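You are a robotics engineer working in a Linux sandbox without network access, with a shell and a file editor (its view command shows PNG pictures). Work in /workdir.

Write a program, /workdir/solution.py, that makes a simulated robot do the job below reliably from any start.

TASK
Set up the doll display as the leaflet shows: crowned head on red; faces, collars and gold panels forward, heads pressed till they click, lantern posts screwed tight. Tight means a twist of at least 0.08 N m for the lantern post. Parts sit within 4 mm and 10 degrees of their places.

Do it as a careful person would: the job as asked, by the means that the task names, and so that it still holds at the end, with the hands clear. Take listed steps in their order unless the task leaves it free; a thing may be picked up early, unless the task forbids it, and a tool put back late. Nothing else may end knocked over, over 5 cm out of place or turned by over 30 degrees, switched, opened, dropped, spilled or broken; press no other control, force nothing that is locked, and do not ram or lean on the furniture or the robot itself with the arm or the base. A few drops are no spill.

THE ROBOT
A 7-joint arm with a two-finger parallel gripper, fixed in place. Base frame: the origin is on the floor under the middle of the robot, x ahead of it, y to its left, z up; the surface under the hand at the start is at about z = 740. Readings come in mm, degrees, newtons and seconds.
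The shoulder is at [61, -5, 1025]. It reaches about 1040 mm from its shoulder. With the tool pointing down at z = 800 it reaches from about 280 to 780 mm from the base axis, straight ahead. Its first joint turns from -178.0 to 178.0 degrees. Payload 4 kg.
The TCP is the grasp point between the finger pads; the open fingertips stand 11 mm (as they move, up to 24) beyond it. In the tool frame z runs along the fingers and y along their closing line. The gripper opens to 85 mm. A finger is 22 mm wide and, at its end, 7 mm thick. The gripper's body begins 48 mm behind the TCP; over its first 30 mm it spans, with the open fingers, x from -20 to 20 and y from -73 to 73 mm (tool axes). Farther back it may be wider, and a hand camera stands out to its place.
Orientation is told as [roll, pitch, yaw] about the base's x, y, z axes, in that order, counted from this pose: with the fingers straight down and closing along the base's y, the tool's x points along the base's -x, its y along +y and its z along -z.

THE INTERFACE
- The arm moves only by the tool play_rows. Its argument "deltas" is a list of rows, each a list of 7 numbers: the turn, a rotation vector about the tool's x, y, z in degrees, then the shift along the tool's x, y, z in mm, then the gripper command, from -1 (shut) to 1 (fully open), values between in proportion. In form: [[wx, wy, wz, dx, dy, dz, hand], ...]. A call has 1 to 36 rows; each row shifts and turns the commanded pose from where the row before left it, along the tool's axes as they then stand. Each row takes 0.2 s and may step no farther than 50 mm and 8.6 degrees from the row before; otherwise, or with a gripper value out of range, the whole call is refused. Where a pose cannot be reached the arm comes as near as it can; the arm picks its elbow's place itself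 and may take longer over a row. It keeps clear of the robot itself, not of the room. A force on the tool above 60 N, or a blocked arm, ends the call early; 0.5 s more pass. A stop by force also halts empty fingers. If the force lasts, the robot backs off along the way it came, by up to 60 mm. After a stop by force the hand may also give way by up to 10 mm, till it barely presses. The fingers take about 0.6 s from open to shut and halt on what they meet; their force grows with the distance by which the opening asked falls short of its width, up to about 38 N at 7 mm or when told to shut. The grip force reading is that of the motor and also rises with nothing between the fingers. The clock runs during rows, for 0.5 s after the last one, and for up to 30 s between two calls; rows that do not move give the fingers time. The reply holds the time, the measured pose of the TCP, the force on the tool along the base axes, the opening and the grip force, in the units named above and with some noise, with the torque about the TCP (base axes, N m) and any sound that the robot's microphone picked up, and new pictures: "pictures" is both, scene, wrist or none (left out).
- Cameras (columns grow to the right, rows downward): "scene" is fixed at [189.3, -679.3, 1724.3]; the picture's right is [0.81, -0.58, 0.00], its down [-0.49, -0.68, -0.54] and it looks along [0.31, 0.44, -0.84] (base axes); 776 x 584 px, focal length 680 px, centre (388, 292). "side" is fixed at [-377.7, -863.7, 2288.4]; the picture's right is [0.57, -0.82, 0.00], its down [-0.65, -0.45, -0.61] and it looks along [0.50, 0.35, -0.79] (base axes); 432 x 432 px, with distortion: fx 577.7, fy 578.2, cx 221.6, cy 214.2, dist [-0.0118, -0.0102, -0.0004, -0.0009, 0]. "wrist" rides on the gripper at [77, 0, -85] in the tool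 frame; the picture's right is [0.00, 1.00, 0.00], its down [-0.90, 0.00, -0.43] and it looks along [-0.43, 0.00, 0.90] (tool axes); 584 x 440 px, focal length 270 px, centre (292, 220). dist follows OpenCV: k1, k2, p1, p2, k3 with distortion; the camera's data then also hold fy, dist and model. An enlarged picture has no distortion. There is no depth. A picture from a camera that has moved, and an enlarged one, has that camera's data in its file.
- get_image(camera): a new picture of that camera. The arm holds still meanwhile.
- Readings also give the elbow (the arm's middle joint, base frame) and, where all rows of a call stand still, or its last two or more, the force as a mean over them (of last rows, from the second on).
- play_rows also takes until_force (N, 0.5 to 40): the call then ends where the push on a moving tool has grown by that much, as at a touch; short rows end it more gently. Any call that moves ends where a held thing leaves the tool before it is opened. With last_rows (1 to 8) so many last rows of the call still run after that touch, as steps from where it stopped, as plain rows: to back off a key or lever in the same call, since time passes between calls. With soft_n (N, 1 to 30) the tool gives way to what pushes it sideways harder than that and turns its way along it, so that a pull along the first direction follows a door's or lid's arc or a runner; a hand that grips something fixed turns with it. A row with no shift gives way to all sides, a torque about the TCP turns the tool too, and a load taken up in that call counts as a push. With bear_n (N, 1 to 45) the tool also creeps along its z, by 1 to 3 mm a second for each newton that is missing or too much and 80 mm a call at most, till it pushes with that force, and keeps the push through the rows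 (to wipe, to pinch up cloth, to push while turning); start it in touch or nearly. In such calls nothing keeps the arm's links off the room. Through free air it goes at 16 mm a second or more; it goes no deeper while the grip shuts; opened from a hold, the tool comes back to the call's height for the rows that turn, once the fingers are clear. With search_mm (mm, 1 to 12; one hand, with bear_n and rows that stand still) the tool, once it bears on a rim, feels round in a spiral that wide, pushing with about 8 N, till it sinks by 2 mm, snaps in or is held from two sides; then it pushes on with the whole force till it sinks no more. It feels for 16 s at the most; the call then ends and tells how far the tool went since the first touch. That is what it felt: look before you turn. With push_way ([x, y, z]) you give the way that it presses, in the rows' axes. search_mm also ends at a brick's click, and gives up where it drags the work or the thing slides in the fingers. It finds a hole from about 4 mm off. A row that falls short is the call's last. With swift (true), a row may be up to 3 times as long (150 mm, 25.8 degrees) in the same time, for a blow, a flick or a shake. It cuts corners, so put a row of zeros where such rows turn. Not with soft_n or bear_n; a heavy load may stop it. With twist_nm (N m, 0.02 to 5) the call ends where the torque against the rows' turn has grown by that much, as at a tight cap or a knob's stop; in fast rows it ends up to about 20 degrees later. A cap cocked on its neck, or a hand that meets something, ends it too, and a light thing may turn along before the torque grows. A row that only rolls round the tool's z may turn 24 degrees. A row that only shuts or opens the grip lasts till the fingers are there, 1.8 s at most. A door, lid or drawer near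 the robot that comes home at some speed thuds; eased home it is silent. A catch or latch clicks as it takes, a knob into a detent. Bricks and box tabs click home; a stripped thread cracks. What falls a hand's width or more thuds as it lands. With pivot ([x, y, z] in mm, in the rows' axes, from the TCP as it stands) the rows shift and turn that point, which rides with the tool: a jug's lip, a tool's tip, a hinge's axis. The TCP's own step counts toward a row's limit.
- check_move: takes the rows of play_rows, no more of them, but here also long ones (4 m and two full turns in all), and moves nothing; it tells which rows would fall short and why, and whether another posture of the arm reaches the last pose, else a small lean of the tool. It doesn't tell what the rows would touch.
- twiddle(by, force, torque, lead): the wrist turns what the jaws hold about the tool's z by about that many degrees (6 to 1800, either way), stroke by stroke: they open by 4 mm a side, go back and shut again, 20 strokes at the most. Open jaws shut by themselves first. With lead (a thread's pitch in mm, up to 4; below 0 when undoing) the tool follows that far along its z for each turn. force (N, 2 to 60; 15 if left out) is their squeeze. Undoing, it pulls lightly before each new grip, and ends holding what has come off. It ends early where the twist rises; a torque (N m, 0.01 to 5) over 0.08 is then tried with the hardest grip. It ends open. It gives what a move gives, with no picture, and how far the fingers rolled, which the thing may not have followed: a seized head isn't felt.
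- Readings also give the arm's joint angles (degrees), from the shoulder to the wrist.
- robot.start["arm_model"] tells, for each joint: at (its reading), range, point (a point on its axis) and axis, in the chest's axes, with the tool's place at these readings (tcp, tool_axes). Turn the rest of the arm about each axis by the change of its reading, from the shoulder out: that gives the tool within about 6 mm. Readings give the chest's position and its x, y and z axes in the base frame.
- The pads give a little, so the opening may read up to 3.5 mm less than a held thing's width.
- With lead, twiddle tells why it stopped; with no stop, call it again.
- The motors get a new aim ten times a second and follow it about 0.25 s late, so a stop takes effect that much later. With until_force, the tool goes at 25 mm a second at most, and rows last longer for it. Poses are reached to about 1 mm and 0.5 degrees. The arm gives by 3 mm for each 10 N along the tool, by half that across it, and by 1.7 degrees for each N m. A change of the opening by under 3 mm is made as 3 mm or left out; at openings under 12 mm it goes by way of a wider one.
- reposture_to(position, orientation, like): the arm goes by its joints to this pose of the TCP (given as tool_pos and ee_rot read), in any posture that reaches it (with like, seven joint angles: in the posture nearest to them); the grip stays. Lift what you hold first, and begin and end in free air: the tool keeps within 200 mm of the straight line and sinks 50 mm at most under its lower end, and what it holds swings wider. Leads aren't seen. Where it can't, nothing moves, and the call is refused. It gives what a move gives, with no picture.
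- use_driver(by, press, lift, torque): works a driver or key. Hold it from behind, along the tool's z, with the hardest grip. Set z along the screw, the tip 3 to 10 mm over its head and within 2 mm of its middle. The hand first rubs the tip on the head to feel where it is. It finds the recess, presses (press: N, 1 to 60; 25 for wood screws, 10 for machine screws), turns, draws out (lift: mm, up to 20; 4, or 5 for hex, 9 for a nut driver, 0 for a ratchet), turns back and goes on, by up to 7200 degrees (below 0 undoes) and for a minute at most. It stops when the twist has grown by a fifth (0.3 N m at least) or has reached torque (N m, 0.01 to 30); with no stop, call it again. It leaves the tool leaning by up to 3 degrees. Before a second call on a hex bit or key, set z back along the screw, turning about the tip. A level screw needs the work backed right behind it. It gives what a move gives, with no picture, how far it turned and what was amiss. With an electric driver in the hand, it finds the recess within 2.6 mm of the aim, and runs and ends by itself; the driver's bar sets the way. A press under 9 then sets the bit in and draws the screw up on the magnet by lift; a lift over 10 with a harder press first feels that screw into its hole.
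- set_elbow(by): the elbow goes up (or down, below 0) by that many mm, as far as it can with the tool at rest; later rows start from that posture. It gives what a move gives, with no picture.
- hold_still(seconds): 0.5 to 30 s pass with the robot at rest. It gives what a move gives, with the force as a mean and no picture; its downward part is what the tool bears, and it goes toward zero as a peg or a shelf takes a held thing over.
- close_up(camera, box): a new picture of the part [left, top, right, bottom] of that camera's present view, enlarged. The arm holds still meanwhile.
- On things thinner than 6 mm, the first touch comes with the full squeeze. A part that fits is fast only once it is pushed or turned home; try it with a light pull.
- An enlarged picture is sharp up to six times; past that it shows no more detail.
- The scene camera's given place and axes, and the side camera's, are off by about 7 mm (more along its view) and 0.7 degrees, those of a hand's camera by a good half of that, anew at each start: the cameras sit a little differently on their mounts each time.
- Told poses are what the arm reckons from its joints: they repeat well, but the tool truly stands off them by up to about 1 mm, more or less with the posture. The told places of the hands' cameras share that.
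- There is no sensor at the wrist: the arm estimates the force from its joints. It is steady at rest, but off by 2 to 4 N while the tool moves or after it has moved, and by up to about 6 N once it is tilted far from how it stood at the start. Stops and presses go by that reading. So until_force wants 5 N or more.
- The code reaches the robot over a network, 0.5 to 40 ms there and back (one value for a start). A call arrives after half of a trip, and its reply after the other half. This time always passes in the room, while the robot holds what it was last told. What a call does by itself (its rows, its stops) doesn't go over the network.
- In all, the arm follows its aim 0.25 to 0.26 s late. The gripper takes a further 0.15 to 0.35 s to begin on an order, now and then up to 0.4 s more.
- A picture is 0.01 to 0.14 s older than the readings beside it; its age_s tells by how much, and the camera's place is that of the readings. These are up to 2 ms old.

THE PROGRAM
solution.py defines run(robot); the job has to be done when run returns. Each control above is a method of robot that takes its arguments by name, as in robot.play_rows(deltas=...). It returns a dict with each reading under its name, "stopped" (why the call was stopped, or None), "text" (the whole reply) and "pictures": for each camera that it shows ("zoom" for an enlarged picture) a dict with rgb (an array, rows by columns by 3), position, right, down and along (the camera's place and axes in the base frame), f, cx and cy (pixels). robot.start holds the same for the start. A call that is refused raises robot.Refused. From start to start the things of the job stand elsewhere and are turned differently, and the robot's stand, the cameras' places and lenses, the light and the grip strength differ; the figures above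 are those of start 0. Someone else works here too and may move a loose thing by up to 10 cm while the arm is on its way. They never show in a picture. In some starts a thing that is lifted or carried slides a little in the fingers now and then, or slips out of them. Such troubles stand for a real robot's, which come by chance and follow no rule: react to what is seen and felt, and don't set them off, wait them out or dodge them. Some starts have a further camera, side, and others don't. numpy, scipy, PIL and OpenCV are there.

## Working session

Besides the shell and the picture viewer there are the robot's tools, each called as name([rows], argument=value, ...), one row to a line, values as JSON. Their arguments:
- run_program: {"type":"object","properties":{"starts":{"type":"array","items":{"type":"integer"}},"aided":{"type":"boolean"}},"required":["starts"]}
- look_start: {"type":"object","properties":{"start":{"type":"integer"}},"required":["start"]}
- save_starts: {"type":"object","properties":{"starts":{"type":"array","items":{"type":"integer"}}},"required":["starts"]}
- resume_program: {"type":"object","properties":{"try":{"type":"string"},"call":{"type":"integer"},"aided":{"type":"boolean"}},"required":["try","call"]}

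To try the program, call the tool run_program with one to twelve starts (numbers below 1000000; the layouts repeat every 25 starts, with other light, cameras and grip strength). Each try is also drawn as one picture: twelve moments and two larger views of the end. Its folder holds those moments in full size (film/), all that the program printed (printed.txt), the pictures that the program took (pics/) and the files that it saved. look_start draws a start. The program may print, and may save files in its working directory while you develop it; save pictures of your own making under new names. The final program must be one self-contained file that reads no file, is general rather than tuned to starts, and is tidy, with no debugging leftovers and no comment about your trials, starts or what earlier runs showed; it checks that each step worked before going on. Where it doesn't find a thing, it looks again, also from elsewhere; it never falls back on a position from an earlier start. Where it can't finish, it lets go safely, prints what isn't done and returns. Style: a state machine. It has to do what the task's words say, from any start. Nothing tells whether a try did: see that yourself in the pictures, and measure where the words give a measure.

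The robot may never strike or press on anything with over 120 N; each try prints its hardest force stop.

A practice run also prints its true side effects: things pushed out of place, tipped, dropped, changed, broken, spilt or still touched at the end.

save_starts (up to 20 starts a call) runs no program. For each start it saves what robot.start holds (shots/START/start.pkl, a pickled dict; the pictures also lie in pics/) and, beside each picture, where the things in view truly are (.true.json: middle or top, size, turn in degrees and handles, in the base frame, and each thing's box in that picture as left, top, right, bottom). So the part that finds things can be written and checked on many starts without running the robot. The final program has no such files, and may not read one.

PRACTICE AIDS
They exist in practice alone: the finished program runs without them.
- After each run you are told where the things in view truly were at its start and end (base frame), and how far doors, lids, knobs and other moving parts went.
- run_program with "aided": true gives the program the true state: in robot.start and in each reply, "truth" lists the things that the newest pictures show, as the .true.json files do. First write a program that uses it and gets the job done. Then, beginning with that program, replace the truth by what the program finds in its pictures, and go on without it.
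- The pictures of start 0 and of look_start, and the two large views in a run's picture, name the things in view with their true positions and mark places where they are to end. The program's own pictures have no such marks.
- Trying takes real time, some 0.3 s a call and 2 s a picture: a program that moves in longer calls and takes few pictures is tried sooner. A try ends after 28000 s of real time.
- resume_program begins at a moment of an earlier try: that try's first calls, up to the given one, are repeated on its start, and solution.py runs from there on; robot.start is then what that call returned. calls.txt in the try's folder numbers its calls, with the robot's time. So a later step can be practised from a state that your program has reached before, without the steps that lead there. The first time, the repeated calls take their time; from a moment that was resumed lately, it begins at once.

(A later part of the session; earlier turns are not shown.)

```bash
cd /workdir; wc -l src/*.py; cat src/a_geometry.py src/b_parts.py
```

```text
   271 src/a_geometry.py
   298 src/b_parts.py
   152 src/c_arm.py
   581 src/d_vision.py
   313 src/e_plan.py
   649 src/f_task.py
  2264 total
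"""Sets up the doll display as the leaflet shows.

All parts are found by fitting their models to pictures of the hand camera.
Lengths are in mm and angles in degrees; a pose is a 4 x 4 matrix in the base frame.
"""
import contextlib
import copy
import itertools
from dataclasses import dataclass

import cv2
import numpy as np
from scipy import ndimage
from scipy.optimize import least_squares
from scipy.sparse.csgraph import dijkstra
from scipy.spatial import KDTree
from scipy.spatial.distance import cdist
from scipy.spatial.transform import Rotation

TABLE_Z = 740.0
UP = np.array([0.0, 0.0, 1.0])


# ---------------------------------------------------------------------------- poses

def turn(axis, degrees):
    """The pose that turns about a coordinate axis; or the poses of many such turns."""
    c, s = np.cos(np.radians(degrees)), np.sin(np.radians(degrees))
    i, j = {"x": (1, 2), "y": (2, 0), "z": (0, 1)}[axis]
    pose = np.eye(4) + np.zeros(np.shape(c) + (1, 1))
    pose[..., i, i], pose[..., i, j], pose[..., j, i], pose[..., j, j] = c, -s, s, c
    return pose


def shift(x, y=0.0, z=0.0):
    pose = np.eye(4)
    pose[:3, 3] = x, y, z
    return pose


def motion(step):
    """The pose of a shift (step[:3]) and a rotation vector (step[3:]); or the poses of many such steps."""
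    step = np.asarray(step, float)
    pose = np.tile(np.eye(4), step.shape[:-1] + (1, 1))
    pose[..., :3, :3] = Rotation.from_rotvec(step[..., 3:], degrees=True).as_matrix()
    pose[..., :3, 3] = step[..., :3]
    return pose


def nudged(pose, step):
    """The pose shifted along, and turned in place about, the base axes; or many poses, each by its step."""
    out = motion(step)
    out[..., :3, :3] = out[..., :3, :3] @ pose[..., :3, :3]
    out[..., :3, 3] += pose[..., :3, 3]
    return out


def difference(pose, origin):
    """The step with which nudged() takes origin to pose."""
    rotation = Rotation.from_matrix(pose[:3, :3] @ origin[:3, :3].T)
    return np.r_[pose[:3, 3] - origin[:3, 3], rotation.as_rotvec(degrees=True)]


def inverse(pose):
    return np.linalg.inv(pose)


def apply(pose, points):
    return np.asarray(points, float) @ pose[:3, :3].T + pose[:3, 3]


def unit(vectors):
    return vectors / np.maximum(np.linalg.norm(vectors, axis=-1, keepdims=True), 1e-9)


def angle_between(a, b):
    return np.degrees(np.arccos(np.clip(unit(a) @ unit(b), -1, 1)))


def heading(vector):
    return np.degrees(np.arctan2(*np.asarray(vector).T[1::-1])).T


def lean(pose):
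    return angle_between(pose[..., :3, 2], UP)


def wrap(degrees, period=360.0):
    return (degrees + period / 2) % period - period / 2


# ---------------------------------------------------------------------------- solids

def outline(corners, spacing=2.0, closed=True):
    """Points along a polygon, clear of its corners, and their tangents."""
    corners = np.asarray(corners, float)
    ends = np.roll(corners, -1, axis=0)
    points, tangents = [], []
    for a, b in list(zip(corners, ends))[:None if closed else -1]:
        count = int(np.clip(np.linalg.norm(b - a) / spacing, 5, 40))
        points.append(a + np.outer(np.arange(1, count + 1) / (count + 1), b - a))
        tangents.append(np.tile(unit(b - a), (count, 1)))
    return np.vstack(points), np.vstack(tangents)


def rectangle(width, depth, pose):
    return outline(apply(pose, [(x * width / 2, y * depth / 2, 0) for x, y in ((-1, -1), (1, -1), (1, 1), (-1, 1))]))


def circle(radius, pose):
    angles = np.linspace(0, 2 * np.pi, int(np.clip(4 * radius, 24, 60)), endpoint=False)
    spokes = np.c_[np.cos(angles), np.sin(angles), 0 * angles]
    return apply(pose, radius * spokes), np.cross(UP, spokes) @ pose[:3, :3].T


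class Box:
    """A block that stands on the origin of its pose."""

    def __init__(self, size, material, pose=np.eye(4), crisp=True):
        self.half = np.asarray(size, float) / 2
        self.material, self.crisp = material, crisp
        self.pose = pose @ shift(0, 0, self.half[2])
        self.local = inverse(self.pose)
        self.centre, self.radius = self.pose[:3, 3], np.linalg.norm(self.half)
        self.corners = self.half * np.array(list(itertools.product((-1, 1), repeat=3)))

    def contains(self, points):
        return (np.abs(apply(self.local, points)) < self.half - 0.3).all(axis=-1)

    def surface(self, spacing):
        """Rows of point, normal and area; and the material of each row."""
        rows = []
        for k in range(3):
            i, j = (k + 1) % 3, (k + 2) % 3
            counts = np.ceil(2 * self.half / spacing).astype(int)
            u, v = np.meshgrid(*[((np.arange(counts[n]) + 0.5) / counts[n] * 2 - 1) * self.half[n] for n in (i, j)])
            for side in (-1, 1):
                face = np.zeros((u.size, 7))
                face[:, i], face[:, j], face[:, k], face[:, 3 + k] = u.ravel(), v.ravel(), side * self.half[k], side
                face[:, 6] = 4 * self.half[i] * self.half[j] / u.size
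                rows.append(face)
        rows = np.vstack(rows)
        rows[:, :3], rows[:, 3:6] = apply(self.pose, rows[:, :3]), rows[:, 3:6] @ self.pose[:3, :3].T
        return rows, [self.material] * len(rows)

    def edges(self, eye):
        x, y, z = self.half
        lines = [rectangle(2 * x, 2 * y, self.pose @ shift(0, 0, h)) for h in (-z, z)]
        return lines + [outline(apply(self.pose, [(i, j, -z), (i, j, z)]), closed=False) for i in (-x, x) for j in (-y, y)]


class Lathe:
    """A solid of revolution. Each row of its profile, from the bottom up, is a radius, a height
    and the material of the band that begins there."""

    def __init__(self, profile, pose=np.eye(4), crisp=True):
        self.corners = np.array([row[:2] for row in profile], float)
        self.materials = [row[2] for row in profile[:-1]]
        self.pose, self.local, self.crisp = pose, inverse(pose), crisp
        along = unit(np.diff(self.corners, axis=0))
        self.normals = np.c_[along[:, 1], -along[:, 0]]
        low, high = self.corners[:, 1].min(), self.corners[:, 1].max()
        self.centre = apply(pose, [0, 0, (low + high) / 2])
< truncated lines 223-296 >
... None]).any(axis=1)
    return behind


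class Shape:
    """A rigid thing: solids, printed or cut lines (marks), and a paint that overrides materials."""

    def __init__(self, solids, marks=(), paint=None):
        self.solids, self.marks, self.paint = solids, list(marks), paint
        self.sampled = {}
        points = self.surface(4.0)[0]
        self.bounds = np.array([points.min(axis=0), points.max(axis=0)])
        self.centre = self.bounds.mean(axis=0)
        self.radius = np.linalg.norm(points - self.centre, axis=1).max()
        self.hull = points[np.unique((points @ np.array(list(itertools.product(range(-2, 3), repeat=3))).T).argmax(axis=0))]

    def edges(self, eye):
        """The points and tangents of the edges that show from the eye."""
        lines = self.marks + [line for solid in self.solids if solid.crisp for line in solid.edges(eye)]
        points, tangents = (np.vstack(column) for column in zip(*lines))
        shown = ~hidden(self.solids, points, eye)
        return points[shown], tangents[shown]

    def surface(self, spacing):
        """Points, normals, areas and materials of the outer surface."""
        if spacing not in self.sampled:
            patches = [solid.surface(spacing) for solid in self.solids]
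            rows = np.vstack([patch[0] for patch in patches])
            materials = np.array(sum((patch[1] for patch in patches), []), object)
            outer = ~np.any([solid.contains(rows[:, :3] + 0.8 * rows[:, 3:6]) for solid in self.solids], axis=0)
            rows, materials = rows[outer], materials[outer]
            if self.paint:
                self.paint(*rows[:, :3].T, materials)
            self.sampled[spacing] = rows[:, :3], rows[:, 3:6], rows[:, 6], materials
        return self.sampled[spacing]


# ---------------------------------------------------------------------------- the kit
# A part's origin is the middle of the face that it is seated on; z is up and -y is its front.

def bearing(x, y):
    """The angle round a part, counted from its front."""
    return np.degrees(np.arctan2(x, -y))


def curve(points):
    points = np.asarray(points, float)
    return points, unit(np.gradient(points, axis=0))


def around(radius, angle, z):
    """The points at these radii, bearings and heights."""
    radius, angle, z = np.broadcast_arrays(radius, np.radians(angle), z)
    return np.c_[radius * np.sin(angle), -radius * np.cos(angle), z]


def bore(radius, chamfer, height):
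    """The marks of a chamfered round hole through a part."""
    rings = (radius + chamfer, 0), (radius, 0.85), (radius, height - 0.85), (radius + chamfer, height)
    return [circle(r, shift(0, 0, z)) for r, z in rings]


def square_bore(width, height):
    return [rectangle(width, width, shift(0, 0, z)) for z in (0, height)]


def tub_shape():
    def paint(x, y, z, material):
        material[np.hypot(x, y) < 4.2] = "any"

    hoops = [circle(14 + 3 * z / 26, shift(0, 0, z)) for z in (4.7, 6.3, 18.7, 20.3)]
    wall = Lathe([(0, 0, "wood"), (14, 0, "wood"), (17, 26, "wood"), (0, 26, "wood")])
    return Shape([wall], bore(4.2, 1.05, 26) + hoops, paint)


def post_shape():
    return Shape([Lathe([(0, 0, "black"), (12.35, 0, "black"), (12.35, 7.5, "black"), (9.15, 13.7, "black"),
                         (6.7, 13.7, "black"), (6.7, 58, "gold"), (10.8, 64, "gold"), (2.85, 64, "gold"),
                         (2.85, 82.9, "gold"), (2.05, 83.7, "gold"), (0, 83.7, "gold")])])


def mat_shape():
    def paint(x, y, z, material):
        material[(abs(y) > 23.7) | (np.maximum(abs(x), abs(y)) < 4.5)] = "any"

    return Shape([Box((69.6, 47.6, 13.7), "rush")], square_bore(8.85, 13.7), paint)


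def body_shape(cloth):
    def girth(z):
        return 25.9 * np.sqrt(1 - ((z - 14) / 31) ** 2)

    def collar(angle):
        return 27.5 + 14 * abs(angle) / 87

    def paint(x, y, z, material):
        angle = bearing(x, y)
        robe = material == cloth
        material[robe & (abs(angle) < 45) & (z < 22)] = "any"
        material[robe & (abs(angle) < 87) & (abs(z - collar(angle) + 3.7) < 1.2)] = "gold"
        material[robe & (abs(angle) < 87) & (abs(z - collar(angle)) < 1.2)] = "white"
        material[np.maximum(abs(x), abs(y)) < 4.3] = "any"

    heights = np.linspace(16, 41, 22)
    seams = [curve(around(girth(heights) + 0.3, angle + np.degrees(side / girth(heights)), heights))
             for angle in (-150, -90, 90, 150) for side in (-0.55, 0.55)]
    robe = Lathe([(0, 0, "any")] + arc(25.9, 23, 14, 0, 14, cloth, 5)[:-1] + arc(25.9, 31, 14, 14, 42.9, cloth)[:-1]
                 + [(9.3, 43.2, "wood"), (0, 43.2, "wood")])
    return Shape([robe], square_bore(8.55, 43.2) + seams, paint)


def head_shape(headgear, nape):
    """nape is the height at which the hair ends behind."""
    def girth(z):
        return np.sqrt(14.7 ** 2 - (z - 15.8) ** 2)

    def paint(x, y, z, material):
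        material[(material == "black") & (z < np.where(abs(bearing(x, y)) < 62, 21.7, nape))] = "white"

    heights = np.linspace(nape + 1, 21, 14)
    hairline = [curve(around(girth(heights), side, heights)) for side in (-62, 62)]
    hairline += [curve(around(girth(21.7), np.linspace(-58, 58, 24), 21.7))]
    if nape > 4:
        hairline += [curve(around(girth(nape), np.linspace(66, 294, 36), nape))]
    neck = Lathe([(0, -13.5, "wood"), (3.2, -13.5, "wood"), (4, -12.5, "wood"), (4, 0, "white"), (8, 0, "white"),
                  (8, 3.2, "white"), (0, 3.2, "white")])
    return Shape([neck, Lathe(arc(14.7, 14.7, 15.8, 1.1, 30.5, "black", 20))] + headgear, hairline, paint)


def crown():
    spikes = rod(7.5, 7, "any", shift(0, 0, 35.2), crisp=False)
    return [Lathe([(0, 29, "gold"), (6.2, 29, "gold"), (8.75, 35.2, "gold"), (0, 35.2, "gold")]), spikes]


def cap():
    tail = Box((7, 2.2, 19), "black", shift(0, 5, 33.4))
    return [Lathe([(0, 29, "black"), (7, 29, "black"), (5.3, 36, "black"), (0, 36, "black")]), tail]


def globe_shape():
    def paint(x, y, z, material):
        material[np.hypot(x, y) < 4] = "any"

    paper = Lathe([(0, 0, "white")] + arc(21, 21, 17, 0, 34, "white") + [(0, 34, "white")])
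    return Shape([paper], bore(3.35, 1.05, 34), paint)


def tree_shape(leaves):
    return Shape([rod(3.9, 31, "bark"), Lathe(arc(20, 20, 49.5, 29.5, 69.5, leaves, 20))])


def panel_shape():
    def paint(x, y, z, material):
        material[(y < -2.8) & (abs(x) < 37.1) & (abs(z - 62.2) < 57.8)] = "gilt"

    return Shape([Box((81.7, 5.8, 124.5), "black")], [rectangle(74.2, 115.6, shift(0, -2.95, 62.2) @ turn("x", 90))], paint)


STUDS = [shift(x, -8) for x in (-133, 133)]
DOWELS = [shift(x, -60) for x in (-82, 82)]
PEGS = [shift(x, 8) for x in (-42, 42)]
SLOTS = [shift(-87.75, 56.05) @ turn("z", 20), shift(0, 72), shift(87.75, 56.05) @ turn("z", -20)]
BLOCK_HOLES = [shift(x, y, 20) for x in (-30, 30) for y in (-30, 30)]
RACK_SLOTS = [shift(0, y, 4) for y in (-50, 0, 50)]


def plinth_shape():
    """The origin is the middle of the felt."""
    def paint(x, y, z, material):
        material[(abs(z) < 0.1) & (abs(x) < 154) & (abs(y) < 84)] = "felt"

    solids = [Box((320, 180, 24), "black", shift(0, 0, -24), crisp=False)]
    solids += [rod(3, 11.6, "gold", stud, 0.9) for stud in STUDS] + [rod(4, 9.2, "wood", dowel, 0.7) for dowel in DOWELS]
    solids += [Box((8.4, 8.4, 30), "wood", peg) for peg in PEGS] + [Box((90, 16, 15.3), "black", slot) for slot in SLOTS]
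    return Shape(solids, [rectangle(308, 168.2, np.eye(4))], paint)


def leaflet_shape():
    """The origin is the middle of the lower edge."""
    def paint(x, y, z, material):
        material[(z > 14) & (z < 75) & (abs(x) < 60) | (z > 14) & (z < 60) & (abs(x + 135) < 40)] = "any"
        material[(x > 78) & (x < 200) & (z > 10) & (z < 66) & (y < z * np.tan(np.radians(30.5)) + 1)] = "felt"

    board = Box((420, 12, 300), "white", turn("x", -30.5) @ shift(0, 6), crisp=False)
    return Shape([board], [rectangle(420, 300, turn("x", 59.5) @ shift(0, 150))], paint)


@dataclass(frozen=True)
class Grip:
    """A way to pinch a part across its axis."""
    height: float
    width: float
    depths: tuple                  # how far the fingertips may pass the axis, the best first
    yaws: tuple = ()               # of the tool about the part's axis; any if none is given
    pitches: tuple = (0, 135)      # the least and the most between the tool's axis and the part's
    cants: tuple = (0,)            # of the closing line, out of the plane across the part's axis
    cost: float = 0

    def tool(self, yaw, pitch, cant=0):
        """The tool's pose in the part's frame."""
        depth = shift(0, 0, self.depths[0] - fingertip(self.width))
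        return shift(0, 0, self.height) @ turn("z", yaw) @ turn("x", cant) @ turn("y", pitch) @ FLIP @ depth


@dataclass(eq=False)
class Kind:
    name: str
    shape: Shape
    colour: str                    # the material by which it is spotted
    period: float = 0              # the turn after which it looks the same; 0 if it is round
    grips: tuple = ()
    lead: float = 0                # how far above its seat it meets what holds it
    rests: tuple = (np.eye(4),)    # how it can lie on a flat top
    usual: int = 1                 # how many of these ways, counted from the first, it comes in
    proud: float = 0               # how far above its seat it stands till it is pressed or screwed
    plain: float = 1               # the share of its surface that is free of ornaments

    def __post_init__(self):
        points, _, areas, materials = self.shape.surface(4.0)
        self.patch = np.average(points, axis=0, weights=areas * (materials == self.colour))
        self.patch_radius = np.sqrt(areas[materials == self.colour].sum()) / 3
        self.rest_groups = [rests for rests in (self.rests[:self.usual], self.rests[self.usual:]) if rests]


@dataclass(eq=False)
class Thing:
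    kind: Kind
    place: np.ndarray = None       # its pose in the frame of its holder, or in the base frame; None if unknown
    holder: object = None          # the thing or the arm that it moves with
    askew: bool = False            # whether it lies on or against other things

    @property
    def known(self):
        return self.place is not None and getattr(self.holder, "known", True)

    @property
    def pose(self):
        return self.place if self.holder is None else self.holder.pose @ self.place

    @pose.setter
    def pose(self, pose):
        self.place = pose if self.holder is None else inverse(self.holder.pose) @ pose

    @property
    def centre(self):
        return apply(self.pose, self.kind.shape.centre)

    def hand_over(self, holder):
        pose, self.holder = self.pose, holder
        self.pose = pose


def lying(tilt, height, radius, roll=0.0):
    """A part tipped by an angle, with its axis this radius above the top at this height on it."""
    return shift(0, 0, radius) @ turn("x", tilt) @ shift(0, 0, -height) @ turn("z", roll)


def body_kind(name, cloth):
    return Kind(name, body_shape(cloth), cloth, 360, (Grip(14, 51.8, (10, 7, 4)),), 18.5,
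                (np.eye(4), lying(180, 21.6, 21.6), lying(90, 14, 25.9)), plain=0.6)


def head_kind(name, shape):
    rests = tuple(lying(tilt, 15.8, 14.7, roll) for tilt in (90, 70, 110) for roll in range(90, 450, 45))
    return Kind(name, shape, "black", 360, (Grip(15.8, 29.4, (12, 8, 5, 3), cants=(0, 15, -15, 30, -30)),), 13.5, rests, 8, 4.5)


def tree_kind(name, leaves):
    return Kind(name, tree_shape(leaves), leaves, 0, (Grip(49.5, 40, (15, 10, 6)),), 16.8,
                (np.eye(4), lying(71, 49.5, 20)), plain=0.85)


PLINTH = Kind("plinth", plinth_shape(), "felt", 360, rests=(shift(0, 0, 24),))
LEAFLET = Kind("leaflet", leaflet_shape(), "felt", 360)
BLOCK = Kind("block", Shape([Box((110, 110, 20), "wood")], [circle(4.45, hole) for hole in BLOCK_HOLES]), "wood", 90)
RACK = Kind("rack", Shape([Box((106.6, 136.3, 26), "wood")]), "wood", 360)
TUB = Kind("tub", tub_shape(), "wood", 0, (Grip(24, 34, (18, 14, 10, 6)),), 9.2,
           (np.eye(4), lying(180, 13, 13), lying(83.4, 13, 15.4)))
POST = Kind("lantern post", post_shape(), "black", 0,
            (Grip(63, 21.6, (10, 6), pitches=(0, 40)), Grip(3.75, 24.7, (9, 6, 3), pitches=(75, 105), cost=4),
             *[Grip(height, 13.4, (10, 6, 4, 2), pitches=(32, 135), cost=cost) for height, cost in ((27, 2), (46, 2), (38, 1))]), 11.6,
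            (lying(91.3, 38, 11.5), np.eye(4)), proud=4.5)
MAT = Kind("mat", mat_shape(), "rush", 180,
           (Grip(7, 47.6, (4.5, 2, 0, -2), (0, 180)), Grip(7, 69.6, (4.5, 2, 0, -2), (90, 270), cost=1)), 32,
           (np.eye(4), lying(90, 6.85, 23.8)))
BLUE_BODY, RED_BODY = body_kind("blue body", "blue"), body_kind("red body", "red")
CAPPED_HEAD = head_kind("capped head", head_shape(cap(), 9.7))
CROWNED_HEAD = head_kind("crowned head", head_shape(crown(), 3.2))
GLOBE = Kind("lantern globe", globe_shape(), "white", 0, (Grip(17, 42, (13, 10, 7)),), 19.7, (np.eye(4), lying(90, 17, 21)))
GREEN_TREE, PINK_TREE = tree_kind("green tree", "green"), tree_kind("pink tree", "pink")
PANEL = Kind("screen panel", panel_shape(), "black", 360,
             (Grip(108, 5.8, (10,), (0, 180)), Grip(108, 81.7, (8, 0), (90, 270), cost=2)), 15,
             (lying(90, 62, 2.9), lying(-90, 62, 2.9), np.eye(4)), 2)

BY_FACES = PANEL.grips[0]
HEADS = (CAPPED_HEAD, CROWNED_HEAD)
TREES = (GREEN_TREE, PINK_TREE)
REVERSIBLE = (MAT, GLOBE)

# The parts in the order of the leaflet's steps, with their places on the plinth.
LEAFLET_ORDER = [
    *[(TUB, seat) for seat in DOWELS],
    *[(POST, seat) for seat in STUDS],
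    *[(MAT, seat) for seat in PEGS],
    *[(kind, shift(0, 0, 13.7) @ seat) for kind, seat in zip((BLUE_BODY, RED_BODY), PEGS)],
    *[(kind, shift(0, 0, 56.9) @ seat) for kind, seat in zip(HEADS, PEGS)],
    *[(GLOBE, shift(0, 0, 64) @ seat) for seat in STUDS],
    *[(kind, shift(0, 0, 9.2) @ seat) for kind, seat in zip(TREES, DOWELS)],
    *[(PANEL, seat) for seat in SLOTS],
]


def alike(kind, pose):
    """Poses in which a part looks the same."""
    return [pose @ turn("z", angle) for angle in np.arange(0, 360, kind.period or 15)]


def twist_between(pose, reference):
    """The turn about its own z that brings a pose nearest to the reference."""
    between = inverse(pose) @ reference
    return heading([between[0, 0] + between[1, 1], between[1, 0] - between[0, 1]])


def matched(period, pose, reference):
    """Of the poses in which a part of this period looks the same, the one that is nearest to the reference."""
    angle = twist_between(pose, reference)
    return pose @ turn("z", angle - (wrap(angle, period) if period else 0))


def mismatch(kind, pose, reference):
    """The distance and the angle between two poses of a part, as far as they show."""
    middles = [apply(p, (0, 0, kind.shape.centre[2])) for p in (pose, reference)]
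    return np.linalg.norm(np.subtract(*middles)), np.linalg.norm(difference(matched(kind.period, pose, reference), reference)[3:])
```

```bash
cd /workdir; cat src/c_arm.py
```

```text
# ---------------------------------------------------------------------------- the arm
# A posture holds the joints 1, 2, 4, 5, 6 and 7, with the elbow in the arm's upright plane.

SHOULDER = np.array([60.0, 0.0, 1024.7])
UPPER_ARM, FOREARM, WRIST = 420.8, 314.3, 309.5
LIMITS = np.array([[-110, 0, 11, -125, 14, -172], [130, 110, 138, 125, 110, 172]], float)
FULL_GAP = 85.0
FOREARM_BOX = np.array([[(-48, 0, -FOREARM), (48, 48, 0)]])
FLIP = turn("y", 180)
CAMERA = shift(77, 0, -85) @ turn("y", -25.52) @ turn("z", 90)


class Trouble(Exception):
    """A step did not go as it should."""


def tool_at(point, yaw, pitch=0.0):
    """The tool's pose; with a positive pitch the fingers swing toward the camera's side."""
    return shift(*point) @ turn("z", yaw) @ turn("y", pitch) @ FLIP


def raised(pose, height):
    return shift(0, 0, height) @ pose


def posture(pose):
    """The posture that gives this pose of the tool, or comes nearest to it; or those of many poses."""
    wrist = pose[..., :3, 3] - WRIST * pose[..., :3, 2] - SHOULDER
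    span = np.clip(np.linalg.norm(wrist, axis=-1), UPPER_ARM - FOREARM + 1, UPPER_ARM + FOREARM - 1e-3)
    swing = heading(wrist)
    elbow = np.degrees(np.arccos((span ** 2 - UPPER_ARM ** 2 - FOREARM ** 2) / (2 * UPPER_ARM * FOREARM)))
    lift = np.degrees(np.arctan2(np.hypot(wrist[..., 0], wrist[..., 1]), wrist[..., 2])
                      - np.arccos((UPPER_ARM ** 2 + span ** 2 - FOREARM ** 2) / (2 * UPPER_ARM * span)))
    hand = turn("y", -lift - elbow) @ turn("z", -swing) @ pose
    return np.stack([swing, lift, elbow, -heading(hand[..., 2]), lean(hand), -heading(hand[..., 2, :2] * [1, -1])], axis=-1)


def forearm_pose(q, third=0.0):
    elbow = shift(*SHOULDER) @ turn("z", q[0]) @ turn("y", q[1]) @ shift(0, 0, UPPER_ARM) @ turn("z", -third)
    return elbow @ turn("y", q[2]) @ shift(0, 0, FOREARM)


def tool_pose(q, third=0.0):
    return forearm_pose(q, third) @ turn("z", -q[3]) @ turn("y", q[4]) @ turn("z", 180 - q[5]) @ shift(0, 0, WRIST)


def strain(pose):
    """How near a pose comes to the joints' limits; infinite beyond them."""
    share = np.abs(2 * (posture(pose) - LIMITS[0]) / (LIMITS[1] - LIMITS[0]) - 1)
    return np.where(share.max(axis=-1) > 1, np.inf, np.sum(share[..., 2:] ** 4 + 1.5 * share[..., 2:] ** 16, axis=-1))


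def fingertip(gap):
    """How far the fingertips stand beyond the TCP."""
    return np.sqrt(57.15 ** 2 - (37.6 - (FULL_GAP - gap) / 2) ** 2) - 32


def hand_boxes(gap):
    """The hand as boxes (low and high corner) in the tool's frame; all are mirrored in y."""
    y, z = gap / 2, fingertip(gap)
    return np.array([[(-11, y, z - 38), (11, y + 7.5, z)],
                     [(-13, y + 4, z - 38), (13, y + 14, z - 9)],
                     [(-20, y + 2, z - 58), (20, y + 33, z - 37)],
                     [(-22, 0, -105), (22, 62 + gap / 6, z - 52)],
                     [(-64, 0, -140), (46, 44, -78)],
                     [(46, 0, -125), (106, 20, -74)],
                     [(40, 0, -205), (92, 53, -130)],
                     [(-58, 0, -370), (58, 58, -130)]], float)


class Arm:
    """Moves the robot by poses, and keeps its latest readings."""

    def __init__(self, robot):
        self.robot, self.opening, self.clicked = robot, FULL_GAP, False
        self.read(robot.start)
        self.aim = self.pose

    def read(self, reply):
        self.reply, self.gap, self.joints = reply, reply["finger_gap"], np.array(reply["joint angles"])
        self.clicked |= any(sound in str(reply.get("heard")) for sound in ("snap", "click"))
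        self.pose = shift(*reply["tool_pos"])
        self.pose[:3, :3] = Rotation.from_euler("xyz", reply["ee_rot"], degrees=True).as_matrix() @ FLIP[:3, :3]

    def follow(self, path, stride=48.0, sweep=8.4, rest=0, **options):
        """Goes straight from pose to pose. False if a force or a twist ended the move early."""
        rows, at, hand = [], self.aim, float(2 * self.opening / FULL_GAP - 1)
        for pose in path:
            step = difference(pose, at)
            count = int(max(np.linalg.norm(step[:3]) / stride, np.linalg.norm(step[3:]) / sweep)) + 1
            for _ in range(count):
                local = step.reshape(2, 3)[::-1] @ at[:3, :3] / count
                rows.append(local.ravel().tolist() + [hand])
                at = nudged(at, step / count)
        rows += [[0.0] * 6 + [hand]] * rest
        for first in range(0, len(rows), 36):
            self.read(self.robot.play_rows(deltas=rows[first:first + 36], **options))
            short = any(key.startswith("out of reach") for key in self.reply)
            if short or self.reply["stopped"]:
                self.aim = self.pose
                if short:
                    raise Trouble("a pose was out of reach")
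                return False
        # The robot does not tell its commanded pose, so the one kept here is drawn toward the readings.
        self.aim = nudged(at, (1.0 if "bear_n" in options else 0.25) * difference(self.pose, at))
        return True

    def go(self, pose, **options):
        return self.follow([pose], **options)

    def settle(self, pose, **options):
        """Goes to a pose, and corrects what it misses it by."""
        if self.go(pose, **options) and np.abs(difference(self.pose, pose)).max() > 0.5:
            self.aim = self.pose
            self.go(pose)

    def set_fingers(self, gap, rest=1):
        self.opening = min(gap, FULL_GAP)
        self.follow([], rest=rest)

    def twist(self, point):
        """The torque on the tool about the vertical through a point."""
        return (self.reply["torque"] + np.cross(self.pose[:3, 3] - point, self.reply["contact_force"]) / 1000)[2]

    @property
    def wound(self):
        """How far the wrist's joints are off the plain posture."""
        return np.abs(self.joints[4:] - posture(self.pose)[3:]).max()

    def straighten(self):
        """Brings the elbow back into the arm's upright plane."""
        if self.wound > 22:
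            self.read(self.robot.set_elbow(by=200))
            self.aim = self.pose

    def picture(self, box=None):
        """A picture of the hand camera, or an enlarged part of one."""
        reply = self.robot.get_image(camera="wrist") if box is None else self.robot.close_up(camera="wrist", box=box)
        if "tool_pos" in reply:
            self.read(reply)
        return reply["pictures"]["wrist" if box is None else "zoom"]

    def reposture(self, q):
        """Goes into a posture by the joints, in short steps."""
        goal = np.insert(q, 2, 0)
        for joints in np.linspace(self.joints, goal, int(np.abs(goal - self.joints).max() / 50) + 2)[1:]:
            pose = tool_pose(np.delete(joints, 2), joints[2])
            orientation = Rotation.from_matrix((pose @ FLIP)[:3, :3]).as_euler("xyz", degrees=True)
            self.read(self.robot.reposture_to(position=pose[:3, 3].tolist(), orientation=orientation.tolist(), like=joints.tolist()))
            self.aim = self.pose
```

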